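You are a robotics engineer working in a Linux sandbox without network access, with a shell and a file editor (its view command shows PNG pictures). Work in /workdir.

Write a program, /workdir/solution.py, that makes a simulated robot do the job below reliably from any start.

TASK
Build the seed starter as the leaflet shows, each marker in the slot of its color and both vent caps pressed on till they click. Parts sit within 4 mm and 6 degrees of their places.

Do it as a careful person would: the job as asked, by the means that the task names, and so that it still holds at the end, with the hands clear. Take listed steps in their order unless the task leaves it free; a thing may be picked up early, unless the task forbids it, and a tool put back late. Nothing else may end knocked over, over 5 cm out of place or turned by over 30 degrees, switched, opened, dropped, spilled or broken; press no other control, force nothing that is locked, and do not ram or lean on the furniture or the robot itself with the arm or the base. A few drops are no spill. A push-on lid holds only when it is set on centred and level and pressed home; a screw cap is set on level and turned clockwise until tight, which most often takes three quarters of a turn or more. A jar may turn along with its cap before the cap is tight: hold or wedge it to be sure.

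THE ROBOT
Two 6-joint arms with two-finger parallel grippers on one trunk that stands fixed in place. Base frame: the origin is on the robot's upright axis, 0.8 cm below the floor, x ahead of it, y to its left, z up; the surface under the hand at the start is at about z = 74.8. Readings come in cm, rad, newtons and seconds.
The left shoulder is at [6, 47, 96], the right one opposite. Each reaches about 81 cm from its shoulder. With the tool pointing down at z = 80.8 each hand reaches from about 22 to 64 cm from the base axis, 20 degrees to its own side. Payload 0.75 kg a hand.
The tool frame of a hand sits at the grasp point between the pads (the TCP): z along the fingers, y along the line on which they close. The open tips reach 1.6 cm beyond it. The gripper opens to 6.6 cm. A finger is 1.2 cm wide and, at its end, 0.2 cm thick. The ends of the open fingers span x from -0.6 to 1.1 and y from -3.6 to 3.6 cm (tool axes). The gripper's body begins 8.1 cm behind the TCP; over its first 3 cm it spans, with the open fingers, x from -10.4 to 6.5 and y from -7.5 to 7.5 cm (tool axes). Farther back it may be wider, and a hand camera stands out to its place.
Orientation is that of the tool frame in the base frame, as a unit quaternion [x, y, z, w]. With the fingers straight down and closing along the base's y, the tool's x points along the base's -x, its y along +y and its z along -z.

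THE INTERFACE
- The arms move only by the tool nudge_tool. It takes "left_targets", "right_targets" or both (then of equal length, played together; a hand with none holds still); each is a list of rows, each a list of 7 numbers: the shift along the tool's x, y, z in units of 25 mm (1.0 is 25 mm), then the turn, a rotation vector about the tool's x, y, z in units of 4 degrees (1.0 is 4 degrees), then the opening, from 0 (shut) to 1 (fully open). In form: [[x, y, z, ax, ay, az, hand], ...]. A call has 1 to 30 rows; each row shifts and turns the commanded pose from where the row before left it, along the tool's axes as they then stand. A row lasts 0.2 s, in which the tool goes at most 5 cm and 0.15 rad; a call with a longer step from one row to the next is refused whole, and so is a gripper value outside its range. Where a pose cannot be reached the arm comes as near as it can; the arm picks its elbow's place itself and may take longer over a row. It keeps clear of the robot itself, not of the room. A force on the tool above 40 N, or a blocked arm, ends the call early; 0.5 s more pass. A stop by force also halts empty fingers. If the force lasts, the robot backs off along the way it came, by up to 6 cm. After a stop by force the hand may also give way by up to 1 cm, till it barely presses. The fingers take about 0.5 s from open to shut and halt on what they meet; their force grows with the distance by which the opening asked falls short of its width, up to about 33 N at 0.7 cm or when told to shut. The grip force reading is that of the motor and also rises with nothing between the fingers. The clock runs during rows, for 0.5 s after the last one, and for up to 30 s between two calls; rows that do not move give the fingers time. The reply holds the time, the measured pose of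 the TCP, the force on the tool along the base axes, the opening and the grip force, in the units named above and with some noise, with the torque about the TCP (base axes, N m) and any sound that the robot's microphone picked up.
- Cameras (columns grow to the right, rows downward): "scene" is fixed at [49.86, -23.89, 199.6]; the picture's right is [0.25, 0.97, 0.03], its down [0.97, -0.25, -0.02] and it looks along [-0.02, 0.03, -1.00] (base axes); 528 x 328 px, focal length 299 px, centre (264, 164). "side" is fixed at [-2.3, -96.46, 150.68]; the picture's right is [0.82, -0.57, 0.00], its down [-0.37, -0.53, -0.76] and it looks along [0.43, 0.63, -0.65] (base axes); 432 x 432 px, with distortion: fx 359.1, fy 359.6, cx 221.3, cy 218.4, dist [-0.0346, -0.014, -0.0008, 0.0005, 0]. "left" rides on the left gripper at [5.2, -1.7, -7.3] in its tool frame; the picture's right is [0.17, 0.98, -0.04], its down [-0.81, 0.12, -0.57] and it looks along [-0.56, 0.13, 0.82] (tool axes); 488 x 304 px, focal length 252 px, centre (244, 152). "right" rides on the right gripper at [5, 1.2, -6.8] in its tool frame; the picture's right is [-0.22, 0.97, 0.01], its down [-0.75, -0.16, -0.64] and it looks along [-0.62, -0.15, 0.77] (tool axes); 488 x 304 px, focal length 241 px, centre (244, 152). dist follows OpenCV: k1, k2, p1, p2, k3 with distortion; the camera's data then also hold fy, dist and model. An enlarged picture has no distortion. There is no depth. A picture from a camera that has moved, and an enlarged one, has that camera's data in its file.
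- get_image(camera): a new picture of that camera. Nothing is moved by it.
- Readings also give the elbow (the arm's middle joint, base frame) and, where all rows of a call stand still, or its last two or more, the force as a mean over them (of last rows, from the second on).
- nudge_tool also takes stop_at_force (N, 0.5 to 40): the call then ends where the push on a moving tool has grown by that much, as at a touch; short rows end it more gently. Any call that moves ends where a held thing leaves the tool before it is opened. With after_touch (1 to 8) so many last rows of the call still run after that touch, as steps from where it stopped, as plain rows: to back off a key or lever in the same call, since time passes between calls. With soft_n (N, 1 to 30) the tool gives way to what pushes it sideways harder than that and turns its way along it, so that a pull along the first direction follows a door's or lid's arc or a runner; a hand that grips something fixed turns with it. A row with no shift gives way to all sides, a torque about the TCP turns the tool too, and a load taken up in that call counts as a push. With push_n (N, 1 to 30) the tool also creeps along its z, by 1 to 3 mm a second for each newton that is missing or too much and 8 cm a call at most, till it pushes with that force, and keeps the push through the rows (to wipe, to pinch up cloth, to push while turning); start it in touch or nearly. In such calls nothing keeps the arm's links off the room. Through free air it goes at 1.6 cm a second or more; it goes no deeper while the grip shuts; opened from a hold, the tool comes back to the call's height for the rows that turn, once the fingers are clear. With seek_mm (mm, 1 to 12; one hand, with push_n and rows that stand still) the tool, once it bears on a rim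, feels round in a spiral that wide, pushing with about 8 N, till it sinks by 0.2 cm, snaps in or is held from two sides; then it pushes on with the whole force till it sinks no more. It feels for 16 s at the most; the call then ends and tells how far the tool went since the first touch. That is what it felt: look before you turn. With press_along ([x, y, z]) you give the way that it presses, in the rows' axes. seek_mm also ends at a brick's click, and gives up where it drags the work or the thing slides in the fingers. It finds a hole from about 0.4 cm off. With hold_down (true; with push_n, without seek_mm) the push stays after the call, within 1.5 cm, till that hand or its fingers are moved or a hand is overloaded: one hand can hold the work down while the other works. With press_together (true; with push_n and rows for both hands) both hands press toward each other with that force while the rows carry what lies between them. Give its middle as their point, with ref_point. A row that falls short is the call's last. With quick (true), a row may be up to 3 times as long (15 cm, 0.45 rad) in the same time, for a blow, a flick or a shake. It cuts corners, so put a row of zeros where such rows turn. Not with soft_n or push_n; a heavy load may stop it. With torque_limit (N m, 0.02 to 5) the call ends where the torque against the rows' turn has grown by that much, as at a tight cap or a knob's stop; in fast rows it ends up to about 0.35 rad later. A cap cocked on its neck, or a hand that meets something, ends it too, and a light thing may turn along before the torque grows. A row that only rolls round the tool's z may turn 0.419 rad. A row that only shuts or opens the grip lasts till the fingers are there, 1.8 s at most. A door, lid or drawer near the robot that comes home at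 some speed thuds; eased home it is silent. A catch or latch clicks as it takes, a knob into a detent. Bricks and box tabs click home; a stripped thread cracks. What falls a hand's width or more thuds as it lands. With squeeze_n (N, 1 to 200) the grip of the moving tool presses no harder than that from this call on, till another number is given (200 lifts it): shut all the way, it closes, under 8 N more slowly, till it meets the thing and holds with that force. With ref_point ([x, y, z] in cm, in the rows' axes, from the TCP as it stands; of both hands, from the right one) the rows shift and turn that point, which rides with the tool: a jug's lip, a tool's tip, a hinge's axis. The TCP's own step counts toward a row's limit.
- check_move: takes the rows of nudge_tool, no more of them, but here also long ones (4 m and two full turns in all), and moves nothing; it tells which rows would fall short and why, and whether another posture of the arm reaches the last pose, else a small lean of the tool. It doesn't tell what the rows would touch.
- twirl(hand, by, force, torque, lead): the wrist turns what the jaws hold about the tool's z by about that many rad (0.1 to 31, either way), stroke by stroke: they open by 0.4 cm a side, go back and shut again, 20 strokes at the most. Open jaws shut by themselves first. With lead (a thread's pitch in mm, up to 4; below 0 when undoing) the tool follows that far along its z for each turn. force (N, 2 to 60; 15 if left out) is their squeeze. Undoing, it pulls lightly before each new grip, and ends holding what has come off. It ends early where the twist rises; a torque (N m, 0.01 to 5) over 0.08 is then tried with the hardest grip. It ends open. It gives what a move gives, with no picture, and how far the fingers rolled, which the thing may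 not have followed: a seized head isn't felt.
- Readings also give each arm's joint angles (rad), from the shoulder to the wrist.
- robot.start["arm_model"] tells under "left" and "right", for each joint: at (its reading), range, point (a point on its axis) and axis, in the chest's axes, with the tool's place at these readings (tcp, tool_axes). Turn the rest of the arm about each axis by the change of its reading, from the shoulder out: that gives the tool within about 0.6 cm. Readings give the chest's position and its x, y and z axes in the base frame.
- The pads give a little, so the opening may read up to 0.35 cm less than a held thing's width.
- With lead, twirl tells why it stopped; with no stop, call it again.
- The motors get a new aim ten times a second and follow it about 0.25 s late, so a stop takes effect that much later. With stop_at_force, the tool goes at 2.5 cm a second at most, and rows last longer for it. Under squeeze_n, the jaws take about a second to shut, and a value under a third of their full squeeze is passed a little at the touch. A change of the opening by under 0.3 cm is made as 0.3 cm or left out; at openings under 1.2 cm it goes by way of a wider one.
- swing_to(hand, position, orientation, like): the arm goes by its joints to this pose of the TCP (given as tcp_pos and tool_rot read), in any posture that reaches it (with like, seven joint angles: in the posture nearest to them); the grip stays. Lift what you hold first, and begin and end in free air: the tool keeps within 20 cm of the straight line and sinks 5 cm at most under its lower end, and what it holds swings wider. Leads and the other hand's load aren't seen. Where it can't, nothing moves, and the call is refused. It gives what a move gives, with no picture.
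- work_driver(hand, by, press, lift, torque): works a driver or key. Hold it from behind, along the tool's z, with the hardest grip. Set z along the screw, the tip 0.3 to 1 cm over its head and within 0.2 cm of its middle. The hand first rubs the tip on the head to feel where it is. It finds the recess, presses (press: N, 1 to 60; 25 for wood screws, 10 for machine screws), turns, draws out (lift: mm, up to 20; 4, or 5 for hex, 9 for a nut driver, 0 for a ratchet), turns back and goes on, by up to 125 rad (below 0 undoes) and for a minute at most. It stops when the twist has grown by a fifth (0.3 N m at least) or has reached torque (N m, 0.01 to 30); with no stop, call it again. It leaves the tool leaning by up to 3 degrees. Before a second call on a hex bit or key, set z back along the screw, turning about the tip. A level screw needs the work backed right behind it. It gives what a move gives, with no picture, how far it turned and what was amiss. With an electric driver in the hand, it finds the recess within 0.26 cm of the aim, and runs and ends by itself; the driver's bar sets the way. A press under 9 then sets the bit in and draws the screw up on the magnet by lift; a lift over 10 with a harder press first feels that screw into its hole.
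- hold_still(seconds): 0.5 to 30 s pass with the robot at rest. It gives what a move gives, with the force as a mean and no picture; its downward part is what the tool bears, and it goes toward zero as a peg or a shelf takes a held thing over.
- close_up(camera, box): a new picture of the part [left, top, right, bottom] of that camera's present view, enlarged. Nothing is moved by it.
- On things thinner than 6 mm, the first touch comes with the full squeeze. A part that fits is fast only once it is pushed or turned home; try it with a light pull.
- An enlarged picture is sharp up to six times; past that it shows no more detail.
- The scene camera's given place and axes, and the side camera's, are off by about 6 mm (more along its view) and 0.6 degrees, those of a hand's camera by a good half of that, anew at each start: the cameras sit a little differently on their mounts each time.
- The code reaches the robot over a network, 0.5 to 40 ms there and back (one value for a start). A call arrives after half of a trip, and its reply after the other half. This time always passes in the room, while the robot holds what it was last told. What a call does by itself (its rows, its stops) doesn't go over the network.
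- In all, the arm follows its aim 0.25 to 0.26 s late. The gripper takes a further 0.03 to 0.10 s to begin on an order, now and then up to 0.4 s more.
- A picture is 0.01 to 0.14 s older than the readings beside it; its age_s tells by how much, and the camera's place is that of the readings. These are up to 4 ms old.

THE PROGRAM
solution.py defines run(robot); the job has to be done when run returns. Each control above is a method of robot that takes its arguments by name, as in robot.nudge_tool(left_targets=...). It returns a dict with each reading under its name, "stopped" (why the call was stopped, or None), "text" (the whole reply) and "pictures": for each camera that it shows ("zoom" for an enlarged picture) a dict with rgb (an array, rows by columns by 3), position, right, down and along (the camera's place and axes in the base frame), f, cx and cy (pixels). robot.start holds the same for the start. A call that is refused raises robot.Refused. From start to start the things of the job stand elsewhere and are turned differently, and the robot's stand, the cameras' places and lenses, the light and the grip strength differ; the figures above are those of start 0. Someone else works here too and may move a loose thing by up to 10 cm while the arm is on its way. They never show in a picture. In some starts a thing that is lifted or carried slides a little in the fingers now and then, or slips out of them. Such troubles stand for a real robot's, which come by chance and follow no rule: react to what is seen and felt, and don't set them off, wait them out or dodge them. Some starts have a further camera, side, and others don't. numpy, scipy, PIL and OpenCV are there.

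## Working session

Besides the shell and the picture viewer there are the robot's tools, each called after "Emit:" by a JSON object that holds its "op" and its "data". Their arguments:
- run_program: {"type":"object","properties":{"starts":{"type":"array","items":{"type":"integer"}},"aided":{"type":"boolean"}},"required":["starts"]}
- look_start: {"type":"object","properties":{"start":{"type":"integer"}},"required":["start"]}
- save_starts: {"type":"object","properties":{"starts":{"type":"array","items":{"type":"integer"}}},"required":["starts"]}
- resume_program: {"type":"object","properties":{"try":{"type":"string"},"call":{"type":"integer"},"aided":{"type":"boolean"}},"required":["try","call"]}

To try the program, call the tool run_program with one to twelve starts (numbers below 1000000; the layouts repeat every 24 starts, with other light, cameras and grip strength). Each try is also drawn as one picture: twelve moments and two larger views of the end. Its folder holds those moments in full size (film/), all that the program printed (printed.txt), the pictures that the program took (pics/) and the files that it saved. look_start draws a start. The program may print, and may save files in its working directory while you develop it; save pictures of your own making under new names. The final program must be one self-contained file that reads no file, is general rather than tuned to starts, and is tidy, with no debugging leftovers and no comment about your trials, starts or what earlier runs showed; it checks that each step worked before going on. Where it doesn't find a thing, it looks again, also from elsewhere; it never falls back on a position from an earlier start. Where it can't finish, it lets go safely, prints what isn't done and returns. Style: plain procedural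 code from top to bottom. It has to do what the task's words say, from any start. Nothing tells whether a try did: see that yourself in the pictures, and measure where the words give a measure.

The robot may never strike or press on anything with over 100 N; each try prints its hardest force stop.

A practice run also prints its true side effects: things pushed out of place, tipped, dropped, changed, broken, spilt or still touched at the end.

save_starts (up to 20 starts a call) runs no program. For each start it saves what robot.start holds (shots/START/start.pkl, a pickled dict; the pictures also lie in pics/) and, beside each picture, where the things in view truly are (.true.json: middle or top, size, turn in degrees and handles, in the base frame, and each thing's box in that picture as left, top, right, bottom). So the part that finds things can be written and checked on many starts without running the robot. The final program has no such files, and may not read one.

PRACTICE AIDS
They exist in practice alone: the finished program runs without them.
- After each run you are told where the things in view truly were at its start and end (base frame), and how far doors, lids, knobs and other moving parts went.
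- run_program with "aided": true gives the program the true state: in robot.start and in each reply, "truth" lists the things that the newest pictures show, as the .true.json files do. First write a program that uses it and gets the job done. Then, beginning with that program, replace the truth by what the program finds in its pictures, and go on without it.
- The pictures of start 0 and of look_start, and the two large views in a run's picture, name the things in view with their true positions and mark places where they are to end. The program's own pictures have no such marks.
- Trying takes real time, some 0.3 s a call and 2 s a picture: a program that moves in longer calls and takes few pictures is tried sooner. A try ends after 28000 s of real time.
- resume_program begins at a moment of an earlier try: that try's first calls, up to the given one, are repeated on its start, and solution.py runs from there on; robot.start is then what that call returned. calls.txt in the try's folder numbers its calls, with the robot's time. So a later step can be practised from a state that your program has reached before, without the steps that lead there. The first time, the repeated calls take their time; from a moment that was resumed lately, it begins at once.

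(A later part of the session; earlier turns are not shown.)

```bash
cd /workdir && cat src/d_survey.py src/y_run.py
```

```text
# ---------------------------------------------------------------- finding everything from above

CORNER, EXTENT, DOTS = np.array([12.0, -86.0]), (80, 156), 10
HUE_ANGLES = {"red": 0.05, "orange": 1.0, "yellow": 1.75, "lime": 3.05, "blue": -2.2, "pink": -1.2}


def top_view(tiles, table):
    """Join pictures taken from one place into one that looks straight down, with DOTS pixels to a cm of the table."""
    eye = tiles[0]["place"][:3, 3]
    x, y = np.mgrid[:EXTENT[0] * DOTS, :EXTENT[1] * DOTS].astype(np.float32) / DOTS
    ground = np.dstack([x + CORNER[0], y + CORNER[1], np.full_like(x, table)])
    rgb = np.zeros(ground.shape, np.float32)
    for tile in tiles:
        pixels = project(tile, ground)
        shown = within(tile, pixels, 0)
        rgb[shown] = sample(tile["rgb"], pixels)[shown]
    cy, cx = 0.5 + DOTS * (eye[:2] - CORNER)
    return make_picture({"rgb": rgb, "position": eye, "right": (0, 1, 0), "down": (1, 0, 0), "along": -UP,
                         "f": DOTS * (eye[2] - table), "cx": cx, "cy": cy})


def patches(mask, least_area):
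    contours = cv2.findContours(mask, cv2.RETR_EXTERNAL, cv2.CHAIN_APPROX_SIMPLE)[0]
    return [contour for contour in contours if cv2.contourArea(contour) > least_area * DOTS ** 2]


def contrast_maps(view):
    """How much paler, darker and greener than the table each pixel is, and where the table is."""
    hue = view["hue"]
    middle = (slice(23 * DOTS, 56 * DOTS, 4), slice(30 * DOTS, 125 * DOTS, 4))
    wood = np.median(hue[middle][view["rgb"][middle].min(-1) > 0], axis=0)
    toward_white = np.array([0, -0.05]) - wood[:2]
    pale = (hue[..., :2] - wood[:2]) @ np.float32(toward_white / (toward_white @ toward_white))
    dark = wood[2] - hue[..., 2]
    plain = (abs(pale + 0.2) < 0.65) & (abs(hue[..., 0] - wood[0]) < 0.13) & (abs(dark) < 0.25)
    plain = cv2.morphologyEx(plain.astype(np.uint8), cv2.MORPH_OPEN, np.ones((9, 9)))
    top = np.vstack(patches(plain, 40))
    view["table"] = cv2.dilate(cv2.fillConvexPoly(np.zeros_like(plain), cv2.convexHull(top), 1), np.ones((41, 41))) > 0
    view["dark"], view["plain"] = dark, plain
    view["paper"] = (pale > 0.4) & (dark < 0.1)
    view["pale"] = (0.7 * pale.clip(0, 1) * np.clip(3 - 10 * dark, 0, 1) + (3 * (cv2.blur(dark, (45, 45)) - dark)).clip(-0.1, 0.3))
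    view["green"] = np.clip(2.5 * (min(wood[0] - 0.1, -0.03) - hue[..., 0]), 0, 1)
    view["clay"] = np.maximum(4 * (hue[..., 0] - wood[0] - 0.1), 4 * dark * (hue[..., 0] > wood[0] - 0.08)).clip(0, 1)


def peaks(image, allowed, radius, count):
    """Pixels at which blobs of about this radius stand out most."""
    small = cv2.resize(image.astype(np.float32), None, fx=0.5, fy=0.5, interpolation=cv2.INTER_AREA)
    spots = cv2.GaussianBlur(small, (0, 0), 0.3 * radius * DOTS) - cv2.GaussianBlur(small, (0, 0), 0.8 * radius * DOTS)
    rows, columns = np.nonzero((spots == cv2.dilate(spots, np.ones((11, 11)))) & allowed[::2, ::2] & (spots > 0.02))
    return (2.0 * np.c_[columns, rows] + 0.5)[np.argsort(-spots[rows, columns])[:count]]


def covered(view, lumps, T):
    mask = np.zeros(view["rgb"].shape[:2], np.uint8)
    for corners in lumps:
        cv2.fillConvexPoly(mask, cv2.convexHull(np.int32(project(view, carry(T, corners)).round())), 1)
    return mask


def frame_guesses(world, view, kind):
    """Rough poses and sizes: the reservoir shows as a frame with one big hole, the deck as one with six small ones."""
    least, most, number = (180, 330, 1) if kind == "reservoir" else (10, 22, 6)
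    guesses = []
    for level in (0.1, 0.15, 0.22, 0.3):
        frame = view["dark"] + (kind == "reservoir") * view["green"] / 2 > level
        contours, tree = cv2.findContours(np.uint8(frame), cv2.RETR_CCOMP, cv2.CHAIN_APPROX_SIMPLE)
        holes = [(tree[0, k, 3], contour) for k, contour in enumerate(contours)
                 if tree[0, k, 3] >= 0 and least < cv2.contourArea(contour) / DOTS ** 2 < most]
        for _, group in itertools.groupby(holes, key=lambda hole: hole[0]):
            group = [contour for _, contour in group]
            if abs(len(group) - number) <= 1:
                a, b, c, _ = ray_hit(view, cv2.boxPoints(cv2.minAreaRect(np.vstack(group))), world["table"])
                along = max(b - a, c - b, key=size)
                if 15.5 < size(along) < 21.5:
                    guesses.append((flat(*(a + c) / 2, np.arctan2(along[1], along[0])), size(along) / 18.7))
    return guesses


def find_scale(world, view):
    """The size of the parts: a model of the wrong size fits the reservoir only above or below the table."""
    best, height = (0, None), view["place"][2, 3]
    for guess, scale in frame_guesses(world, view, "reservoir"):
        found = locate([view], moved(reservoir_shape(), np.eye(4), scale), guess, (3, 3, 5, 0.002, 0.002, 0.1))
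        if found["share"] > 0.4:
            best = max(best, (found["count"], scale * (height - world["table"]) / (height - found["pose"][2, 3])))
    return best[1]


def find_frame(world, view, thing):
    shape = shape_of(world, thing)
    finds = [locate([view], shape, guess @ swivel(turn), (1, 1, 0.01, 0.002, 0.002, 0.1), 1.5, np.arange(-0.09, 0.1, 0.03))
             for guess, _ in frame_guesses(world, view, thing["kind"]) for turn in (0, np.pi)]
    return max((found for found in finds if found["share"] > 0.4), key=lambda found: found["count"], default=None)


def find_dome(world, view, free):
    shape, lid = shape_of(world, {"kind": "dome"}), 9 * world["scale"]
    finds = [locate([view], shape, flat(*ray_hit(view, pixel, world["table"] + lid) - lid * UP), (1, 1, 0.01, 0.002, 0.002, 9),
                    2.6, np.arange(-1.6, 1.6, 0.04)) for pixel in peaks(view["green"] * free, free, 1.3, 8)]
    return max((found for found in finds if found["share"] > 0.5), key=lambda found: found["count"], default=None)


def find_leaflet(world, view, free):
    """Corners of the leaflet as they show on the table."""
    paper = cv2.morphologyEx(np.uint8(view["paper"] & free), cv2.MORPH_OPEN, np.ones((5, 5)))
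    ahead = project(view, np.array([76, -10, world["table"]])).tolist()
    sheet = max(patches(paper, 80), key=lambda patch: cv2.pointPolygonTest(patch, ahead, True), default=None)
    return None if sheet is None else ray_hit(view, cv2.convexHull(sheet)[:, 0], world["table"])


def colour_maps(view, colours):
    """For each marker colour, how far each pixel stands out from its surroundings toward that hue."""
    change = (view["hue"] - colour_space(cv2.medianBlur(view["rgb"].astype(np.uint8), 41)))[..., :2]
    angle, strength = np.arctan2(change[..., 1], change[..., 0]), size(change)
    strength = strength ** 2 / (strength ** 2 + 0.25 ** 2)
    return {colour: np.float32(strength * np.exp(-(wrap(angle - HUE_ANGLES[colour]) / 0.6) ** 2)) for colour in colours}


def find_rack(world, view, free, colours, yaws):
    """The pose of the rack, and the number of the holder in which each colour stands."""
    scale = world["scale"]
    level = world["table"] + (RACK_FLOOR + 4.5) * scale
    maps = {colour: cv2.blur(cv2.dilate(image * free, np.ones((5, 5))), (3, 3)) for colour, image in colour_maps(view, colours).items()}
    anchors = [ray_hit(view, pixel, level) for colour in colours for pixel in peaks(maps[colour], free, 1.0, 2)]
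    best_score, best = 0.0, None
    for anchor, yaw, holder in itertools.product(anchors, yaws, range(6)):
        along = np.array([np.cos(yaw), np.sin(yaw), 0]) * scale
        steps = (np.arange(6)[:, None] - holder) * RACK_PITCH + np.linspace(-1.4, 1.4, 7)
        pixels = project(view, anchor + steps[..., None] * along)
        fits = np.sqrt([abs(sample(maps[colour], pixels).mean(1)) for colour in colours])
        rows, holders = linear_sum_assignment(-fits)
        if fits[rows, holders].sum() > best_score:
            best_score = fits[rows, holders].sum()
            middle = anchor + (2.5 - holder) * RACK_PITCH * along
            best = flat(*middle[:2], world["table"], yaw), dict(zip(colours, holders))
    return best


def find_fallen(world, view, thing):
    """Look for a large part around where it was lost: level on the table or in its seat, or else at a slant on others."""
    T, kind, shape = thing["pose"], thing["kind"], shape_of(world, thing)
    turns, level = np.arange(-0.6, 0.61, 0.06), (9, 9, 0.01, 0.002, 0.002, 1)
    rests = [flat(*T[:2, 3], world["table"], yaw_of(T))]
    rests += [flat(*(pose_of(host) @ seat_poses(world, kind)[0])[:3, 3], yaw_of(T)) for host in all_of(world, SEATS.get(kind, [None])[0])]
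    finds = [locate([view], shape, rest, level, radius, turns) for rest in rests for radius in (2, 14)]
    for height, roll, pitch in itertools.product((0.5, 4.5), (-0.4, -0.2, 0, 0.2, 0.4), (-0.3, 0, 0.3)):
        pivot = raised(rests[0], height)
        found = locate([view], shape, pivot @ pose(turn=(roll, pitch, 0)), (9, 9, 2, 0.15, 0.15, 1), 14, turns, pivot=pivot)
        found = locate([view], shape, found["pose"], (2, 2, 2, 0.15, 0.15, 0.1), 1.2, np.arange(-0.09, 0.1, 0.03))
        finds.append(dict(found, count=0.93 * found["count"]))
    return max((found for found in finds if found["share"] > 0.45), key=lambda found: found["count"], default=None)


def colour_bins(view):
    return tuple(np.moveaxis(((view["hue"] - (-1.2, -1.2, 0.6)) * 25).clip(0, 59).astype(int), -1, 0))


def learn_paints(world, view):
    """Learn from the pots and the deck's slots how likely a pixel of each colour is to show clay, soil or a marker."""
    def area(kind, corners):
        return np.any([covered(view, [corners * world["scale"]], pose_of(thing)) for thing in all_of(world, kind)], axis=0)

    masks = {colour: area("deck", block(2.05, 0.45, [0.5], x, y)) & ~area("deck", block(0.8, 0.35, [1.68], x, y)) for colour, (x, y) in zip(COLOURS, SLOTS)}
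    masks["soil"] = area("pot", lathe((2.0, 5.65)))
    masks["clay"] = area("pot", lathe((1.7, 0), (2.45, 6.2))) & ~area("pot", lathe((2.35, 6.2)))
    masks["rack"] = area("rack", LUMPS["rack"][0]) & ~area("marker", block(1.7, 0.9, [2, 5.6]))
    masks["other"] = view["table"] & ~area("pot", lathe((2.1, 0), (2.8, 6.2))) & ~area("deck", block(9.5, 8.2, [0.5, 1.7]))
    counts, bins = np.zeros((len(masks), 60, 60, 60), np.float32), colour_bins(view)
    for table, mask in zip(counts, masks.values()):
        np.add.at(table, tuple(index[mask] for index in bins), 1 / (1 + np.sum(mask)))
    counts[-1] *= 3
    counts[-4] += np.mean([np.roll(counts[-4], -shade, -1) for shade in range(12)], axis=0)
    density = gaussian_filter(counts, (0, 1.2, 1.2, 1.5)) + 0.2 * gaussian_filter(counts, (0, 3, 3, 3))
    world["paints"] = dict(zip(masks, density / (density.sum(0) + 1e-6)))


def best_cover(view, evidence, shape, poses, point):
    """Among poses about a point, the one whose picture covers the evidence best when shifted a little, and how well."""
    pixel, best = project(view, point), (0.0, poses[0], 0.0)
    crops = [cv2.getRectSubPix(image, (151, 151), pixel.tolist()) for image in evidence]
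    stencil = dict(view, centre=view["centre"] - pixel + 50, rgb=view["rgb"][:101, :101])
    for T in poses:
        body = covered(stencil, [part["corners"] for part in shape], T)
        layers = [(crops[0], body), (-np.max(crops, 0).clip(0), cv2.dilate(body, np.ones((11, 11))) - cv2.dilate(body, np.ones((3, 3))))]
        if len(crops) > 1 and carry(inv(T), view["place"][:3, 3])[2] > 6:
            layers.append((crops[1] - crops[0], covered(stencil, [shape[2]["corners"]], T) & covered(stencil, [shape[3]["corners"]], T)))
        _, total, _, at = cv2.minMaxLoc(sum(cv2.matchTemplate(crop, np.float32(mask), cv2.TM_CCORR) for crop, mask in layers))
        if total > best[0]:
            best = total, pose(ray_hit(view, pixel + at - 25, point[2]) - point) @ T, total / body.sum()
    return best[1:]


def come_to_rest(view, heights, points, poses):
    """Let a part sink along the line of sight in each of these poses till it touches something. Gives the one that sinks deepest."""
    ray = view["place"][:3, 3] - poses[0, :3, 3]
    falls = flat(*np.outer(ray / ray[2], np.arange(8, -16, -0.05)))[:, None] @ poses
    depths = (headroom(heights, falls, points) < 0).argmax(0)
    return falls[depths.max() - 1, depths.argmax()]


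def find_by_paint(world, view, free, thing):
    """Look for pots, or for a marker that is not upright, by the pixels of their colours. They may rest anyhow and on anything."""
    shape, bins = shape_of(world, thing), colour_bins(view)
    heights = height_maps(dict(world, things=all_of(world, "pot", "rack", *LARGE)))[0]
    potted, middle = thing["kind"] == "pot", pose(3.4 * world["scale"] * UP)
    shares = [sum(world["paints"][name][bins] for name in names) for names in ([("clay", "orange"), ("soil",)] if potted else [(thing["colour"],)])]
    evidence = [np.float32(free) * (3 * cv2.morphologyEx(share, cv2.MORPH_CLOSE, np.ones((5, 5))) - 1).clip(-1, 1) for share in shares]
    turns = swivel(np.arange(0, 6.2, 0.21 if potted else 0.1))[:, None] @ swivel(np.arange(0, 3.2, 0.24) if potted else [np.pi / 2], 0)
    points = lathe(*np.linspace((1.7, 0), (2.35, 6.2), 6)) if potted else np.vstack([block(0.4, 0.15, np.arange(0.2, 5.6, 0.4)), block(1.3, 0.15, [3.6, 5.4])])
    rocks = middle @ [pose(turn=(pitch, 0, roll)) for roll in (0, 0.3, -0.3) for pitch in (0, 0.16, -0.16, 0.32, -0.32, 0.48, -0.48)] @ inv(middle)
    slack, finds = (0.2, 0.2, 0.01, *[0.06 if potted else 0.002] * 2, 0.08), []
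    blobs = np.max(evidence, 0).clip(0)
    for pixel in peaks(blobs, cv2.blur(blobs, (19, 19)) > 0.6, 2.5 if potted else 1.5, 4):
        point = ray_hit(view, pixel, min(map_value(heights, ray_hit(view, pixel, world["table"] + 5)), world["table"] + 7) + 2.4 * potted)
        T, score = best_cover(view, evidence, shape, pose(point) @ turns.reshape(-1, 4, 4) @ inv(middle), point)
        if score > 0.35 and map_value(world["room"], point) < world["table"] + 5:
            found = max((locate([view], shape, T @ rock, slack, pivot=pose((T @ middle)[:3, 3])) for rock in rocks[:7 if potted else 1]), key=merit)
            T = come_to_rest(view, heights, points * world["scale"], found["pose"] @ rocks[:1 if potted else None])
            evidence = [image * (1 - covered(view, [part["corners"] for part in shape], T)) for image in evidence]
            finds.append(dict(thing, pose=T, score=(score + found["share"]) / 2, fallen=True, host=None))
    return [found for found in finds if found["score"] > 0.55]


def find_small(world, view, free, image, kinds, radius, perch=None):
    """Try each kind of thing, in each way that it can rest, on the blobs of an image: on the table, or at the height of a perch."""
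    finds = []
    for pixel in np.vstack([peaks(image, free, share * radius, 5 if perch else 25) for share in (0.8, 0.45)]):
        if any(found["score"] > 0.5 and found["mask"][int(pixel[1]), int(pixel[0])] for found in finds):
            continue
        tries = []
        for kind in kinds:
            shape = shape_of(world, {"kind": kind})
            for rest in RESTS[kind]:
                rest, lying = sized(world, rest), tilt_of(rest) > 0.1
                middle = carry(rest, LUMPS[kind][0])[:, 2].max() / 2
                spot = flat(*ray_hit(view, pixel, (perch or world["table"]) + middle))
                slack = (1, 1, 0.05, 0.002, 0.002, 9 if lying else 0.002)
                found = locate([view], shape, raised(spot, -middle) @ rest, slack, radius, np.arange(0, 6.2, 0.26) if lying else (0.0,), pivot=spot)
                inner = covered(view, [part["corners"] for part in shape], found["pose"])
                near = cv2.dilate(inner, np.ones((11, 11)))
                contrast = max(0.0, 0.05 + cv2.mean(image, inner)[0] - cv2.mean(image, near - inner)[0])
                on_table = 0.4 if perch else 0.1 + cv2.mean(view["plain"], cv2.dilate(near, np.ones((41, 41))) - near)[0]
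                score = found["share"] * (contrast * on_table) ** 0.2 * (0.85 if lying and not perch else 1)
                tries.append({"kind": kind, "pose": found["pose"], "score": score, "mask": inner, "fallen": bool(perch)})
        finds.append(max(tries, key=lambda found: found["score"]))
    kept, taken = [], np.zeros(image.shape, np.uint8)
    for found in sorted(finds, key=lambda found: -found["score"]):
        mask = found.pop("mask")
        if found["score"] > 0.3 and cv2.mean(taken, mask)[0] < 0.4:
            kept.append(found)
            taken |= mask
    return kept


def run(robot):
    world = {"robot": robot, "arms": [make_arm(robot, side) for side in ("left", "right")],
             "scene": make_picture(robot.start["pictures"]["scene"]), "errors": np.zeros(2 * len(ARM_DOUBT) + len(SCENE_DOUBT)),
             "table": TABLE_GUESS, "room": np.full(MAP_CELLS, TABLE_GUESS + 15, np.float32), "corners": np.zeros((0, 3)),
             "scale": 1.0, "things": [], "racked": list(COLOURS), "vacant": [], "dropped": set(), "paints": {}}
    try:
        if get_bearings(world):
            build(world)
    except robot.Refused as refusal:
        print("A call was refused:", refusal)
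    for arm in world["arms"]:
        put_back(world, arm)
        park(world, arm)
    missing = [f"{len(open_seats(world, kind))} x {kind}" for kind in SEATS if open_seats(world, kind)]
    print("Not built in: " + ", ".join(missing) if missing else "The seed starter is built.")
```

```bash
cd /workdir && cat src/e_plan.py src/f_travel.py
```

```text
# ---------------------------------------------------------------- planning grips and paths

# For each kind of part, in the leaflet's order: what takes it, where, at what height, and how deep it goes in.
SEATS = {
    "leg": ("reservoir", SOCKETS, 0.3, 1.5), "deck": ("reservoir", [(0, 0)], 4.35, 1.2),
    "pot": ("deck", HOLES, -3.87, 4.37), "marker": ("deck", SLOTS, 0.5, 1.18),
    "dome": ("deck", [(0, 0)], 0.5, 0.6), "cap": ("dome", RINGS, 7.25, 0.8),
}
APPROACH = {kind: (5.6 if kind == "dome" else seat[3]) + 2 for kind, seat in SEATS.items()}
# A pot is held so far down that it has to be let go a little above its seat.
DROP = {"pot": 1.0}
PINCH = np.array([0.3, 0.0, 0.9])
HOVER = pose(-4.5 * UP)
KNUCKLES = np.array([(0, 2.3, -9), (0, -2.3, -9)])
RELAY_COST = 2.0
MAP_CORNER, MAP_CELLS, CELL = np.array([-30.0, -100.0]), (650, 950), 0.2
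HAND_BODY = np.array([(x, y, -7.9) for x in (-1.9, 0, 1.9) for y in np.linspace(-7.5, 7.5, 9)]
                     + [(x, y, -9.6) for x in (-10.5, -8.5, -6.5, -4) for y in (-2.3, 0, 2.3)]
                     + [(x, y, z) for x in (4, 6.2) for y in (-2.5, 0, 2.5) for z in (-6.8, -9)]
                     + [(x, y, z) for x in (-2.6, 0, 2.6) for y in (-5, -2.5, 0, 2.5, 5) for z in (-5.5,)]
                     + [(x, y, z) for x in (-3, 3) for y in (-3, 3) for z in (-14, -20)])


# Where the pads pinch a part to lift it or to slide it, the turn of the hand, the width between the pads, a drawback.
CROSSWISE, BY_THE_TIPS = np.pi / 2, 1.5
HOLDS = {
    "leg": [((0, 0, 3.25), 0, 1.4, 0), ((0, 0, 3.65), 0, 1.4, BY_THE_TIPS), ((0, 0, 4.6), 0, 0.84, 5)],
    "pot": [((0, 0, 4.6), 0, 4.9, 0), ((0, 0, 5.4), 0, 5.0, 0.7), ((0, 0, 5.75), 0, 5.0, BY_THE_TIPS)],
    "cap": [((0, 0, 1.0), 0, 3.1, 0), ((0, 0, 0.95), 0, 3.1, BY_THE_TIPS)],
    "marker": [((0, 0, 4.6), 0, 0.3, 0)],
    "deck": [((0, 0, 1.55), 0, 0.8, 0), ((0, 0, 1.55), CROSSWISE, 5.0, 0.6)],
    "dome": [((0, 0, 8.3), 0, 1.5, 0), ((0, 0, 8.3), CROSSWISE, 4.3, 0.5)],
}
# A marker that lies flat is taken by the edges of its head, with the very ends of the fingers.
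BY_THE_EDGES = ((0, 0, 4.6), CROSSWISE, 3.0, 0)
TOW_HOLDS = {
    "reservoir": [((x, 9.1, 1.9), 0, 0.6, abs(x) / 25) for x in (-9, -4.5, 0, 4.5, 9)]
    + [((12.6, y, 1.9), CROSSWISE, 0.6, abs(y) / 25) for y in (-6.5, 0, 6.5)],
    "deck": HOLDS["deck"] + [((x, y, 1.55), yaw, width, 0.3) for x, y in SLOTS[:3] for yaw, width in ((0, 1.0), (CROSSWISE, 1.9))],
    "dome": HOLDS["dome"] + [((*RINGS[0], 8.2), yaw, 2.2, 0.6) for yaw in np.arange(0, 6.2, 0.52)],
}


def pose_of(thing):
    return pose_of(thing["host"]) @ thing["seat"] if thing.get("host") else thing["pose"]


def put(thing, T):
    """Note where a thing is; whatever it is built into goes with it."""
    if thing.get("host"):
        put(thing["host"], T @ inv(thing["seat"]))
    else:
        thing["pose"] = T


def all_of(world, *kinds):
    return [thing for thing in world["things"] if thing["kind"] in kinds]


def loose(world, *kinds):
    return [thing for thing in all_of(world, *kinds) if not thing.get("host")]


def host_for(world, kind):
    return all_of(world, SEATS[kind][0])[0]


def seat_poses(world, kind):
    _, places, height, _ = SEATS[kind]
    return [sized(world, flat(x, y, height)) for x, y in places]


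def open_seats(world, kind):
    filled = [thing["number"] for thing in all_of(world, kind) if thing.get("host")]
    return [number for number in range(len(SEATS[kind][1])) if number not in filled]


def is_lying(thing):
    return tilt_of(pose_of(thing)) > 0.8


def suits(thing, number):
    return thing["kind"] != "marker" or thing["colour"] == COLOURS[number]


def symmetries(kind):
    return swivel(np.arange(24) * np.pi / 12 if kind in ("leg", "pot", "cap") else np.array([0, np.pi]))


def grips_for(world, thing, sliding=False):
    """Ways to hold a part. Each lists tool poses in the part's frame that are alike by the part's symmetry."""
    kind, lying = thing["kind"], is_lying(thing)
    leans = np.arange(-5, 11 if sliding else 7) if kind in LARGE else np.arange(-7, 14) if lying else np.r_[-6:7, 7:9.1:0.5]
    leans = np.r_[-21:-8, leans, 14:22] if tilt_of(thing["pose"]) > 1.75 else leans
    best_view = {"leg": 0.3, "marker": 0.2, "cap": 0.2}.get(kind, 0.1)
    holds = [BY_THE_EDGES] if lying and kind == "marker" else (TOW_HOLDS if sliding else HOLDS)[kind]
    grips = []
    for (point, yaw, width, drawback), lean in itertools.product(holds, leans / 8):
        grip = hand_pose(np.multiply(point, world["scale"]), yaw, lean) @ pose(-PINCH - 0.4 * (drawback >= BY_THE_TIPS) * UP)
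        if holds == [BY_THE_EDGES]:
            grip[1, 3] += np.sign(lean) * (0.03 - (np.sign(lean) * carry(grip, finger_points(0))[:, 1]).max())
        blind = kind in ("leg", "marker") and lean < 0
        slant = (2.5 if sliding or lying or kind in AMOUNTS else 6) * (lean - best_view) ** 2
        grips.append({"poses": symmetries(kind) @ grip, "width": width * world["scale"], "cost": drawback + blind + min(slant, 5)})
    return grips


def map_cells(points):
    return ((points[..., :2] - MAP_CORNER) / CELL).round().astype(np.int32).clip(0, np.array(MAP_CELLS, np.int32) - 1)


def map_value(grid, points):
    cells = map_cells(points)
    return grid[cells[..., 0], cells[..., 1]]


def paint(grid, corners, value):
    return cv2.fillConvexPoly(grid, cv2.convexHull(map_cells(corners)[:, ::-1].copy()), float(value))


def widened(grid, reach):
    return cv2.dilate(grid, cv2.getStructuringElement(cv2.MORPH_ELLIPSE, (2 * round(reach / CELL) + 1,) * 2))


def lumps_of(world, thing):
    return [carry(pose_of(thing), lump * world["scale"]) for lump in LUMPS[thing["kind"]]]


def footprint(world):
    return np.vstack([lump for thing in world["things"] for lump in lumps_of(world, thing)])


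def map_room(world, leaflet):
    """Heights of what is fixed. The hands stay near the robot and the part of the table on which things have stood."""
    corners = np.vstack([world["corners"], footprint(world)])
    trunk = block(20, 59, [83.5], x=-5)
    room = paint(np.full(MAP_CELLS, world["table"], np.float32), trunk, 83.5)
    if leaflet is not None:
        a, b, c, _ = cv2.boxPoints(cv2.minAreaRect(np.float32(leaflet[:, :2])))
        back = max([unit(b - a), unit(a - b), unit(c - b), unit(b - c)], key=lambda way: way[0])
        depth = (np.moveaxis(np.indices(MAP_CELLS), 0, -1) * CELL + MAP_CORNER) @ back - (leaflet[:, :2] @ back).min()
        sheet = paint(np.zeros(MAP_CELLS, np.uint8), np.vstack([leaflet[:, :2], leaflet[:, :2] + 25 * back]), 1)
        room += np.float32(sheet * np.clip(1.2 * depth, 0, 25))
    open_air = paint(np.ones(MAP_CELLS, np.uint8), np.vstack([corners, trunk]), 0)
    room[cv2.distanceTransform(open_air, cv2.DIST_L2, 3) * CELL > 10] = 130
    world["room"] = room


def height_maps(world, without=None):
    """Heights of everything, widened a little for the fingers, and more and more for the hand."""
    heights = np.zeros(MAP_CELLS, np.float32)
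    lumps = [lump for thing in world["things"] if thing is not without for lump in lumps_of(world, thing)]
    for lump in sorted(lumps, key=lambda lump: lump[:, 2].max()):
        paint(heights, lump, lump[:, 2].max())
    return [widened(np.maximum(heights, world["room"]), reach) for reach in (0.2, 0.7, 1.4)]


def headroom(heights, poses, points):
    points = carry_all(poses, points)
    return (points[..., 2] - map_value(heights, points)).min(-1)


def finger_points(opening):
    shares = np.array([0, 0.12, 0.25, 0.4, 0.6, 0.8, 1])[:, None, None]
    return np.vstack([((1 - shares) * part["corners"][:4] + shares * part["corners"][4:]).reshape(-1, 3) for part in finger_shape(opening)])


def trunk_room(poses):
    """How far the hand is above the margin that the robot keeps around its trunk."""
    knuckles = carry_all(poses, KNUCKLES)
    return np.where(knuckles[..., 0] < 22.6, knuckles[..., 2] - 92, np.inf).min(-1)


def shortfall(arm, poses):
    """How far an arm stays from tool poses that it cannot take."""
    return apart(poses, tool_at(arm, np.clip(angles_for(arm, poses, LOWEST[2]), LOWEST, HIGHEST))) + np.clip(-trunk_room(poses), 0, None)


def strain(arm, poses):
    """How awkward tool poses are for an arm; endless where it cannot take them."""
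    q = angles_for(arm, poses)
    room = np.minimum(q - LOWEST, HIGHEST - q)
    cost = 6 * (np.clip(0.35 - room, 0, None) ** 2).sum(-1) + 0.05 * q[..., 3] ** 2 + 0.02 * q[..., 5] ** 2 + 1.5 * burden(q)[..., 3] ** 2
    return np.where((room.min(-1) < 0) | (trunk_room(poses) < 0), np.inf, cost)


def failed_near(arm, poses, radius):
    """Whether something went wrong before at about these tool poses."""
    return np.any([apart(T, poses) < radius for T in arm["failures"][-6:]], axis=0)


def hand_cost(arm, maps, poses, opening, lift):
    """Cost of working at these tool poses with the jaws so far open, and of lifting from them."""
    cost = np.maximum.reduce([strain(arm, poses), strain(arm, poses @ HOVER), strain(arm, raised(poses, lift))])
    cost += 8 * poses[..., 2, 1] ** 2
    able = np.isfinite(cost)
    if able.any():
        fingers = finger_points(min(opening, FULL_OPENING))
        clear = (headroom(maps[0], poses[able], fingers) > 0.05) & (headroom(maps[2], poses[able], HAND_BODY) > 0.5)
        tight = (headroom(maps[1], poses[able], fingers) < 0.05) * 0.5 + (headroom(maps[2], poses[able], fingers) < 0.05) * 0.15
        cost[able] += np.where(clear, tight, np.inf) + 0.6 * failed_near(arm, poses[able], 4)
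    return cost


def cost_table(world, maps, grips, places, slack, lift):
    """Costs by place, arm, grip and pose of that grip."""
    return np.stack([np.stack([hand_cost(arm, maps, np.array(places)[:, None] @ grip["poses"], grip["width"] + slack, lift)
                               + grip["cost"] / 2 for grip in grips], 1) for arm in world["arms"]], 1)


def best_transfer(world, thing, grips, start, end, place):
    """The cheapest arm and grip for taking a thing to a place, given the cost tables of both ends."""
    total = start.min(-1) + end.min(-1)
    a, g = np.unravel_index(total.argmin(), total.shape)
    return {"cost": total[a, g], "thing": thing, "arm": world["arms"][a], "grip": grips[g]["poses"][start[a, g].argmin()],
            "width": grips[g]["width"], "place": place}


def free_spots(world, thing, maps):
    """Poses in which a thing can rest on the table with room around it: standing, and lying if it lies now."""
    kind, spots = thing["kind"], []
    vacant = (maps[2] < world["table"] + 0.2) & (world["top"] > 0)
    for rest in RESTS[kind] if is_lying(thing) else [np.eye(4)]:
        half = abs(carry(rest, LUMPS[kind][0])).max(0) * world["scale"] + 0.8 * (kind not in LARGE)
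        x, y, yaw = np.meshgrid(np.arange(20, 70, 2.5), np.arange(-70, 60, 2.5), np.arange(0, 6.2, 0.52) if np.ptp(half[:2]) > 0.5 else 0)
        feet = flat(x.ravel(), y.ravel(), world["table"], yaw.ravel())
        under = carry_all(feet, np.array([(u, v, 0) for u in np.linspace(-1, 1, 13) for v in np.linspace(-1, 1, 9)]) * half)
        spots += list(feet[map_value(vacant, under).all(-1)] @ sized(world, rest))
    return np.reshape(spots, (-1, 4, 4))


def plan_relay(world, thing, place, coming=()):
    """Plan to set a small thing on a free spot from which some arm can take it to the place, past the things to come."""
    maps, grips = height_maps(world, thing), grips_for(world, thing)
    later = height_maps(dict(world, things=[*world["things"], *coming]), thing)
    spots = free_spots(world, thing, later)
    if not len(spots):
        return None
    way = size((spots - pose_of(thing))[:, :2, 3]) + size((spots - place)[:, :2, 3])
    nearest = np.argsort(way + 25 * tilt_of(spots))[:400]
    start = cost_table(world, maps, grips, [pose_of(thing)], 1.8, 3)[0]
    end = cost_table(world, maps, grips, [place], 0.8, APPROACH[thing["kind"]])[0].min(-1)
    between = cost_table(world, later, grips, spots[nearest], 1.8, 3)
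    total = 0.6 * (start.min(-1) + between.min(-1)).min((1, 2)) + (end + between.min(-1)).min((1, 2)) + way[nearest] / 60
    plan = best_transfer(world, thing, grips, start, between[total.argmin()], spots[nearest[total.argmin()]])
    return dict(plan, cost=total.min()) if np.isfinite(total.min()) else None


def plan_slide(world, thing, cost_at):
    """Plan to slide a large part to where cost_at is low, and name the small things in the way. None if it had better stay."""
    half = np.vstack(LUMPS[thing["kind"]]).max(0)[:2] * world["scale"]
    x, y, yaw = np.meshgrid(np.r_[-16:5, -0.5, 0.5] * 1.5, np.r_[-12:13, -0.5, 0.5] * 1.5, np.r_[-7:8, -0.5, 0.5] * 0.2)
    moves = np.c_[x.ravel(), y.ravel(), yaw.ravel()]
    ways = np.r_[thing["pose"][:2, 3], yaw_of(thing["pose"])] + np.linspace(0, 1, 9)[:, None] * moves[:, None]
    ways = flat(ways[..., 0], ways[..., 1], world["table"], ways[..., 2])
    jutting = sum(~map_value(world["top"], carry_all(ways[:, -1], block(*half - inset, [0]))).all(-1) for inset in (1.5, 2.5, 3.5, 4.2))
    able = ~moves.any(1) | (jutting < 4)
    ways, cost = ways[able], (size(moves * [1, 1, 15]) / 25 + moves.any(1) * 2 + jutting)[able]
    others, backward, blocks = [other for other in loose(world, *LUMPS) if other is not thing], inv(ways), []
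    for other in others:
        beyond = abs(carry_all(backward, lumps_of(world, other)[0])[..., :2]) - half + 1
        gaps = size(beyond.clip(0)).min(-1) - 1
        blocks.append(gaps.min(1) < min(1.3 if other["kind"] in AMOUNTS else 0.8, gaps[0, 0] - 0.1))
        cost += np.where(blocks[-1], RELAY_COST if other["kind"] in AMOUNTS and can_take(world, other) else np.inf, 0)
    able = np.isfinite(cost)
    cost[able] += cost_at(ways[able, -1])
    grips = grips_for(world, thing, sliding=True)
    for index in np.argsort(cost)[:min(able.sum(), 100)]:
        if np.allclose(ways[index, 0], ways[index, -1]):
            break
        staying = [other for other, blocked in zip(others, blocks) if not blocked[index]]
        table = cost_table(world, height_maps(dict(world, things=staying)), grips, ways[index], 1.8, 1).max(0)
        a, g, k = np.unravel_index(table.argmin(), table.shape)
        if table.min() < 2.5:
            return {"thing": thing, "arm": world["arms"][a], "grip": grips[g]["poses"][k], "width": grips[g]["width"],
                    "way": ways[index], "blocking": [other for other, blocked in zip(others, blocks) if blocked[index]]}
    return None


def can_take(world, thing, coming=()):
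    maps = height_maps(dict(world, things=[*world["things"], *coming]), thing)
    return cost_table(world, maps, grips_for(world, thing), [pose_of(thing)], 1.8, 3).min() < (2.5 if coming else np.inf)


def seating_costs(world, kind, grips, places):
    """How awkward it would be to set a part at these places, by arm and grip, with nothing in the way."""
    costs = np.zeros(places.shape[:-2] + (2, len(grips)))
    for (a, arm), (g, grip) in itertools.product(enumerate(world["arms"]), enumerate(grips)):
        if kind in AMOUNTS:
            x, y, z = np.moveaxis(places[..., None, :3, 3], -1, 0)
            poses = flat(x, y, z, np.arctan2(y - arm["shoulder"][1], x - arm["shoulder"][0])) @ grip["poses"][0]
        else:
            poses = places[..., None, :, :] @ grip["poses"]
        costs[..., a, g] = np.maximum(strain(arm, poses), strain(arm, raised(poses, APPROACH[kind]))).min(-1) + grip["cost"] / 2
    return costs


def building_cost(world, sites):
    """How hard the rest of the job would be with the reservoir at each of these sites."""
    total, frames = np.zeros(len(sites)), {"reservoir": sites}
    for kind, (host, *_) in SEATS.items():
        seats, things = frames[host][:, None] @ seat_poses(world, kind), [thing for thing in loose(world, kind) if not is_lying(thing)]
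        frames[kind], costs = seats[:, 0], np.zeros((len(sites), len(things), seats.shape[1]))
        if not things:
            continue
        grips = grips_for(world, things[0])
        ends = seating_costs(world, kind, grips, flat(1, 0, 0) @ seats)
        for row, thing in enumerate(things):
            start = cost_table(world, height_maps(world, thing), grips, [thing["pose"]], 1.8, 3)[0].min(-1)
            nearest = np.argmin([size(arm["shoulder"] - thing["pose"][:3, 3]) for arm in world["arms"]])
            detour = 2 * (ends[:, :, nearest].min(2) + RELAY_COST) if kind in LARGE else 2 * ends.min((2, 3)) + RELAY_COST
            costs[:, row] = np.minimum((ends + start).min((2, 3)), np.inf if kind == "marker" else detour).clip(0, 40)
            costs[:, row, [not suits(thing, number) for number in range(seats.shape[1])]] = 99
        total += [table[linear_sum_assignment(table)].sum() for table in costs]
    return total


def clear_for(world, slide, site):
    """Plan to move a small thing that is in the way of a slide, or that the finished build would put out of reach. Else the slide."""
    track = [dict(slide["thing"], pose=T) for T in slide["way"]] if slide else []
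    for thing in loose(world, *AMOUNTS):
        build = {"kind": "dome" if thing["kind"] == "cap" else "deck", "pose": raised(site, 5.5 * world["scale"])}
        blocking = slide and any(thing is other for other in slide["blocking"])
        if blocking or not can_take(world, thing, [build]):
            relay = plan_relay(world, thing, raised(site, 8), track + [build])
            if relay:
                return relay
    return None if slide and slide["blocking"] else slide


def plan_site(world):
    """Plan the next move that brings the reservoir and the parts within good reach. None when they are."""
    reservoir = all_of(world, "reservoir")[0]
    slide = plan_slide(world, reservoir, lambda sites: building_cost(world, sites))
    return clear_for(world, slide, slide["way"][-1] if slide else reservoir["pose"])


def plan_transfers(world, thing):
    """The best plan for taking a thing straight to each of the open seats of its kind."""
    kind, maps, grips = thing["kind"], height_maps(world, thing), grips_for(world, thing)
    numbers = open_seats(world, kind)
    places = [raised(pose_of(host_for(world, kind)) @ seat_poses(world, kind)[number], DROP.get(kind, 0)) for number in numbers]
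    start = cost_table(world, maps, grips, [thing["pose"]], 1.8, 3)[0]
    ends = cost_table(world, maps, grips, places, 0.8, APPROACH[kind])
    return [dict(best_transfer(world, thing, grips, start, end, place), number=number) for number, end, place in zip(numbers, ends, places)]


def plan_detour(world, direct):
    """A first move that makes an awkward transfer easier, or None."""
    thing, place = direct["thing"], direct["place"]
    if thing["kind"] in LARGE and thing["pose"][2, 3] < world["table"] + 0.8:
        maps, grips = height_maps(world, thing), grips_for(world, thing)
        end = cost_table(world, maps, grips, [place], 0.8, APPROACH[thing["kind"]])[0].min(-1)
        slide = plan_slide(world, thing, lambda poses: (cost_table(world, maps, grips, poses, 1.8, 3).min(-1) + end).min((1, 2)).clip(0, 40))
        return slide and clear_for(world, slide, all_of(world, "reservoir")[0]["pose"])
    relay = (thing["kind"] != "marker" or is_lying(thing)) and plan_relay(world, thing, place)
    return relay if relay and relay["cost"] + RELAY_COST < direct["cost"] else None


def plan_next(world, kind):
    """Plan the next move toward filling the open seats for this kind of part. What is left on the build comes first."""
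    things = loose(world, kind)
    plans = [plan_transfers(world, thing) for thing in [thing for thing in things if thing["pose"][2, 3] > world["table"] + 3.5 or thing.get("fallen")] or things]
    costs = [[min(plan["cost"], 2 * RELAY_COST) if suits(plan["thing"], plan["number"]) else 99 for plan in row] for row in plans]
    matched = [plans[row][column] for row, column in zip(*linear_sum_assignment(costs)) if costs[row][column] < 99] if plans else []
    for plan in sorted(matched, key=lambda plan: (plan["cost"] < 1.5 * RELAY_COST and plan["arm"]["parked"], -plan["cost"])):
        detour = plan["cost"] > 1.5 * RELAY_COST and plan_detour(world, plan)
        if detour or np.isfinite(plan["cost"]):
            return detour or plan
    return None


# ---------------------------------------------------------------- getting about


def hand_points(world, arm):
    """The outer points of a hand and of what it holds, in the tool's frame."""
    points = [HAND_BODY, finger_points(jaw_width(arm)), finger_points(max(jaw_width(arm), arm["opening"]))]
    if arm["load"]:
        points += [carry(arm["hold"], lump * world["scale"] * [share, share, 1])
                   for lump in LUMPS[arm["load"]["kind"]] for share in (1, 0.75, 0.5, 0.25)]
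    return np.vstack(points)


def cross_over(world, arm, goal):
    """Rise, swing across above everything and come down at the goal, keeping a load low and over the table."""
    heights, points = height_maps(world)[2], hand_points(world, arm)
    arc = tool_at(arm, np.linspace(arm["q"], angles_for(arm, goal, LOWEST[2]), 50))
    inward = (arm["shoulder"] - arc[:, :3, 3]) * [1, 1, 0] * np.sin(np.linspace(0, np.pi, len(arc)))[:, None]
    ways = []
    for tuck in (0, 0.07, 0.15, 0.25, 0.35, -0.1, -0.25, -0.5):
        way = arc.copy()
        way[:, :3, 3] += tuck * inward
        spare = np.minimum(headroom(heights, way, points), trunk_room(way))
        floor = min((way[:, 2, 3] - spare).max() + 2, world["table"] + 36)
        way[:, 2, 3] = np.maximum(way[:, 2, 3], floor)
        exposed = 1 - map_value(world["top"], way[:, :3, 3]).mean() if arm["load"] else 0
        ways.append((floor + 15 * abs(tuck) + 30 * exposed + 40 * np.isinf(strain(arm, way)).mean(), way))
    way = min(ways, key=lambda option: option[0])[1]
    stride = 3 if arm["load"] else 4.2
    return follow(arm, paced(arm, line(arc[0], way[0]), stride) + paced(arm, way, stride) + paced(arm, line(way[-1], goal), 2.5))


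def step_over(world, arm, goal):
    """Go straight to a goal that is about above or below the tool, else across."""
    tool = tool_at(arm)
    near = size((goal - tool)[:2, 3]) + 8 * size(turn_of(inv(tool) @ goal)) < 2.2
    return glide(arm, goal, stride=1.2) if near else cross_over(world, arm, goal)


def park(world, arm):
    """Fold an arm between the shoulders, where it hides nothing from the scene camera."""
    sign = np.sign(arm["shoulder"][1])
    for _ in range(2):
        if not arm["parked"]:
            arm["parked"] = cross_over(world, arm, hand_pose(arm["shoulder"] * [1, 1, 0] + [0, -25 * sign, 102], -sign * np.pi / 2))


def travel(world, arm, goal):
    for other in world["arms"]:
        if other is not arm:
            park(world, other)
    return cross_over(world, arm, goal)
```

```bash
cd /workdir && cat src/g_look.py; W=150 ./t 044_85 'DROP' 30
```

```text
# ---------------------------------------------------------------- looking

AMOUNTS = {"leg": 4, "pot": 6, "cap": 2}
LARGE = ("reservoir", "deck", "dome")


def close_up(world, camera, picture, pixel, zoom):
    span = np.array(picture["rgb"].shape[1::-1]) / zoom
    corner = np.clip(pixel - span / 2, 0, span * (zoom - 1))
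    reply = world["robot"].close_up(camera=camera, box=[*corner.tolist(), *(corner + span).tolist()])
    return dict(make_picture(reply["pictures"]["zoom"]), place=picture["place"])


def overview(world):
    """A sharp picture of the whole table from above, with both arms out of the way."""
    for arm in world["arms"]:
        park(world, arm)
    scene = world["scene"]
    zoom = DOTS * (scene["place"][2, 3] - world["table"]) / scene["f"]
    stride = 0.98 * np.array(scene["rgb"].shape[1::-1]) / zoom
    ground = np.insert(CORNER + np.mgrid[2:EXTENT[0] - 6:2, 2:EXTENT[1] - 2:2].reshape(2, -1).T, 2, world["table"], axis=1)
    pixels = project(scene, ground)
    pixels = pixels[within(scene, pixels, 0)]
    cells = np.unique((pixels - pixels.min(0)) // stride, axis=0)
    view = top_view([close_up(world, "scene", scene, pixels.min(0) + (cell + 0.5) * stride, zoom) for cell in cells], world["table"])
    contrast_maps(view)
    return view


def built_on(world, host):
    """Everything that is built into a part, directly or not."""
    return [thing for child in world["things"] if child.get("host") is host for thing in [child] + built_on(world, child)]


def showing(world, thing):
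    """The shape of what shows of a part that is in its seat."""
    sunk = SEATS[thing["kind"]][3] if thing["kind"] in ("leg", "pot", "marker") else 0
    return above(shape_of(world, thing), sunk * world["scale"])


def pot_rims(world, host):
    """The tops of the pots that are in a part, which sit true enough to go by."""
    return [part for pot in all_of(world, "pot") if pot.get("host") is host for part in moved(shape_of(world, pot)[1:], pot["seat"])]


def with_pots(world, host):
    return shape_of(world, host) + pot_rims(world, host)


def hide_built(world, picture, host):
    for thing in built_on(world, host):
        if thing["kind"] != "pot":
            hide(picture, showing(world, thing), pose_of(thing))


def forget(world, thing):
    world["things"] = [other for other in world["things"] if other is not thing]


def uncovered(world, view, things=None):
    mask = np.zeros(view["rgb"].shape[:2], np.uint8)
    for thing in world["things"] if things is None else things:
        mask |= covered(view, [np.vstack(LUMPS[thing["kind"]]) * world["scale"]], pose_of(thing))
    return cv2.dilate(mask, np.ones((5, 5))) == 0


def recheck(world, view, thing, radius=0.8):
    """Look from above for a thing near where it is believed to be."""
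    T = pose_of(thing)
    upright = thing["kind"] not in LARGE and tilt_of(T) < 0.5
    view = dict(view, screens=list(view["screens"]))
    if radius < 2:
        hide_built(world, view, thing)
    found = locate([view], with_pots(world, thing), T, (radius, radius, 0.002, 0.002, 0.002, 0.002 if upright else radius / 8), radius,
                   (0.0,) if upright else np.arange(-2 * round(radius), 2 * round(radius) + 1) * 0.03, pivot=pose(T[:3, 3]))
    if found["share"] > 0.45:
        put(thing, found["pose"])
    return found["share"] > 0.45


def find_stack(world, view):
    """Look for what has been built so far by its topmost large part. Tells whether it is seen."""
    stack = [thing for thing in all_of(world, *LARGE) if thing.get("host") or built_on(world, thing)]
    top = max(stack, key=lambda thing: LARGE.index(thing["kind"]), default=None)
    return not top or recheck(world, view, top) or bool(view["screens"]) or recheck(world, view, top, 3) or recheck(world, view, top, 12)


def survey_large(world, view):
    for thing in loose(world, *LARGE):
        found = thing.get("fallen") and find_fallen(world, view, thing)
        if found:
            thing["pose"] = raised(found["pose"], max(0, world["table"] - lumps_of(world, found | {"kind": thing["kind"]})[0][:, 2].min()))
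            hide(view, shape_of(world, thing), thing["pose"])
        elif thing.get("fallen") or not (built_on(world, thing) or recheck(world, view, thing)):
            forget(world, thing)
    world["stack seen"] = find_stack(world, view)
    view["screens"] = []
    for kind in LARGE:
        if not all_of(world, kind):
            found = find_dome(world, view, uncovered(world, view)) if kind == "dome" else find_frame(world, view, {"kind": kind})
            if found:
                world["things"].append({"kind": kind, "pose": found["pose"]})


def find_strays(world, view, free, kinds, image, radius):
    """Look for small things where they may have fallen: on top of others and in the open seats."""
    finds, free = [], free & uncovered(world, view, all_of(world, "pot", "cap"))
    for perch in all_of(world, *LARGE) if "pot" not in kinds else ():
        if not any(thing["kind"] in LARGE for thing in built_on(world, perch)):
            lump = lumps_of(world, perch)[0]
            finds += find_small(world, view, (covered(view, [lump], np.eye(4)) > 0) & (free | (perch["kind"] == "dome")), image, kinds, radius, lump[:, 2].max())
    if "pot" in kinds:
        finds = find_by_paint(world, view, free, {"kind": "pot"})
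    for kind in kinds:
        for host, number in itertools.product(all_of(world, SEATS[kind][0]), open_seats(world, kind)):
            T = pose_of(host) @ seat_poses(world, kind)[number]
            if locate([view], showing(world, {"kind": kind})[kind == "pot":], T, (0.15, 0.15, 0.05, 0.002, 0.002, 0.002))["share"] > 0.65:
                finds.append({"kind": kind, "pose": T, "score": 0.8 if kind == "pot" else 0.7, "fallen": True})
    return finds


def middle_of(world, thing):
    return pose_of(thing) @ pose(LUMPS[thing["kind"]][0][:, 2].max() * 0.6 * world["scale"] * UP)


def survey_small(world, view, free, kinds, image, radius):
    """Look for missing things of these kinds. They may be hidden where they were; a place where a hand has looked in vain counts for less."""
    finds = []
    for thing in loose(world, *kinds):
        if thing.get("fallen") or not recheck(world, view, thing):
            forget(world, thing)
            hidden = cv2.mean(np.uint8(uncovered(world, view)), covered(view, lumps_of(world, thing), np.eye(4)))[0] < 0.75
            finds += [dict(thing, score=0.7)] * (hidden and not thing.get("fallen"))
    lacking = [kind for kind in kinds if len(all_of(world, kind)) < AMOUNTS[kind]]
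    astray = [kind for kind in lacking if kind in world["dropped"] or (kind == "pot" and world["paints"])]
    finds += find_small(world, view, free & uncovered(world, view), image, lacking, radius) if lacking else []
    finds += find_strays(world, view, free, astray, image, radius) if astray else []
    for found in sorted(finds, key=lambda found: -found["score"] * 0.6 ** sum(size((found["pose"] - T)[:3, 3]) < 1.5 for T in world["vacant"])):
        known = [project(view, middle_of(world, thing)[:3, 3]) for thing in all_of(world, found["kind"]) + [found]]
        if len(known) <= AMOUNTS[found["kind"]] and all(size(pixel - known[-1]) > 1.2 * radius * DOTS for pixel in known[:-1]):
            world["things"].append(found)


def markers_of(world, colour):
    return [marker for marker in all_of(world, "marker") if marker["colour"] == colour]


def survey_markers(world, view, free):
    """Note what looks like a lying marker. If one of those that should still be in the rack is missing, find the rack anew."""
    for colour in COLOURS if world["paints"] else ():
        finds = find_by_paint(world, view, free & uncovered(world, view, loose(world, "pot")), {"kind": "marker", "colour": colour})
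        if finds:
            for marker in filter(is_lying, markers_of(world, colour)):
                forget(world, marker)
            world["things"].append(max(finds, key=lambda found: found["score"]))
    colours, racks = world["racked"], all_of(world, "rack")
    if not all(markers_of(world, colour) for colour in colours):
        others = [thing for thing in world["things"] if thing["kind"] != "rack" and thing.get("colour") not in colours]
        yaws = [yaw_of(racks[0]["pose"])] if racks and len(colours) < 3 else np.arange(0, np.pi, 0.025)
        found = find_rack(world, view, free & uncovered(world, view, others), colours, yaws)
        if found:
            world["things"] = others + [{"kind": "rack", "pose": found[0]}] + [
                {"kind": "marker", "colour": colour, "pose": found[0] @ sized(world, flat((holder - 2.5) * RACK_PITCH, 0, RACK_FLOOR))}
                for colour, holder in found[1].items()]


def survey(world, view):
    """Bring the places of all things up to date, and look for those that are missing."""
    survey_large(world, view)
    free = view["table"].copy()
    leaflet = find_leaflet(world, view, free & uncovered(world, view))
    if leaflet is not None:
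        free &= covered(view, [leaflet], np.eye(4)) == 0
    free &= (cv2.blur(np.float32(view["plain"]), (121, 121)) > 0.2) | ~uncovered(world, view, all_of(world, *LARGE))
    survey_small(world, view, free, ["pot"], view["clay"], 2.5)
    survey_markers(world, view, free)
    survey_small(world, view, free, ["leg", "cap"], view["pale"], 1.2)
    map_room(world, leaflet)


def look_down(world, arm, point):
    """An enlarged picture by the scene camera around a point at which this arm works."""
    scene = world["scene"]
    picture = close_up(world, "scene", scene, project(scene, point), len(scene["rgb"]) * size(point - scene["place"][:3, 3]) / scene["f"] / 36)
    elbow = pose(arm["shoulder"]) @ swivel(arm["q"][0]) @ swivel(arm["q"][1], 1) @ pose(arm["links"][0] * UP)
    hide(picture, [piece(block(3.5, 3.5, [-arm["links"][0], 4]), None)], elbow)
    hide(picture, [piece(block(3.5, 3.5, [-4, arm["links"][1] + 4]), None)], elbow @ swivel(arm["q"][2], 1))
    hide(picture, [piece(HAND_BODY, None)] + finger_shape(arm["width"], 7.5), tool_at(arm))
    return picture


def mount_camera(arm):
    """Learn how the camera sits on the hand from where the fingers show in its picture."""
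    data = arm["robot"].start["pictures"][arm["side"]]
    picture = make_picture(dict(data, rgb=np.maximum(data["rgb"], 0.55 * np.percentile(data["rgb"], 80))))
    arm["bracket"] = picture["place"] = inv(forward(arm, arm["q"])) @ picture["read"]
    finds = [fit([picture], finger_shape(arm["width"]), pose(shift), (0.4, 0.4, 0.4, 0.006, 0.006, 0.006), (12, 6, 3, 2), np.eye(4))
             for shift in itertools.product((-0.5, 0, 0.5), repeat=3)]
    arm["mount"] = inv(max(finds, key=lambda found: found["count"] * found["share"])["pose"]) @ arm["bracket"]
    arm["view"] = dict(picture, place=arm["mount"])


def look(world, arm, detail=None):
    """A picture by a hand's camera and, around a point of interest, an enlarged one."""
    pictures = [make_picture(world["robot"].get_image(camera=arm["side"])["pictures"][arm["side"]])]
    arm["q"] = inverse(arm, pictures[0]["read"] @ inv(arm["bracket"]))
    pictures[0]["place"] = tool_at(arm) @ arm["mount"]
    if detail is not None:
        pictures.append(close_up(world, arm["side"], pictures[0], project(pictures[0], detail), 2.5))
    for picture in pictures:
        hide(picture, finger_shape(jaw_width(arm), 7.5), tool_at(arm))
    return pictures


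295 DROP pot [45 14 81]
297 place FAILED
312 SURVEY 22 pot(39,12 lying) pot z1.6 t1.41
314 EXAMINE pot 1.00 44 [39.68 14.7 75.08] 1.43
326 SURVEY 22 pot z1.7 t1.42
328 EXAMINE pot .98 43 [39.71 14.7 75.05] 1.42
340 SURVEY 22 pot(39,12 lying) pot z2.5 t1.52
342 EXAMINE pot .93 39 [39.68 14.7 75.11] 1.46
354 SURVEY 22 pot z2.4 t1.51
356 EXAMINE pot .95 40 [39.64 14.75 75.2] 1.44
368 SURVEY 22 pot(39,12 lying) pot z2.4 t1.51
370 EXAMINE pot .90 38 [39.68 14.7 75.1] 1.46
382 SURVEY 22 pot(39,12 lying) pot z2.5 t1.42
384 EXAMINE pot 1.00 40 [39.73 14.67 75.01] 1.40
396 SURVEY 22 pot(39,12 lying) pot z2.4 t1.41
398 EXAMINE pot 1.00 40 [39.78 14.62 74.89] 1.39
410 SURVEY 22 pot(39,12 lying) pot z2.5 t1.52
412 EXAMINE pot .95 40 [39.62 14.77 75.19] 1.43
424 SURVEY 22 pot z1.7 t1.42
426 EXAMINE pot .98 44 [39.7 14.75 75.11] 1.42
428 END real 775 cpu 178
```

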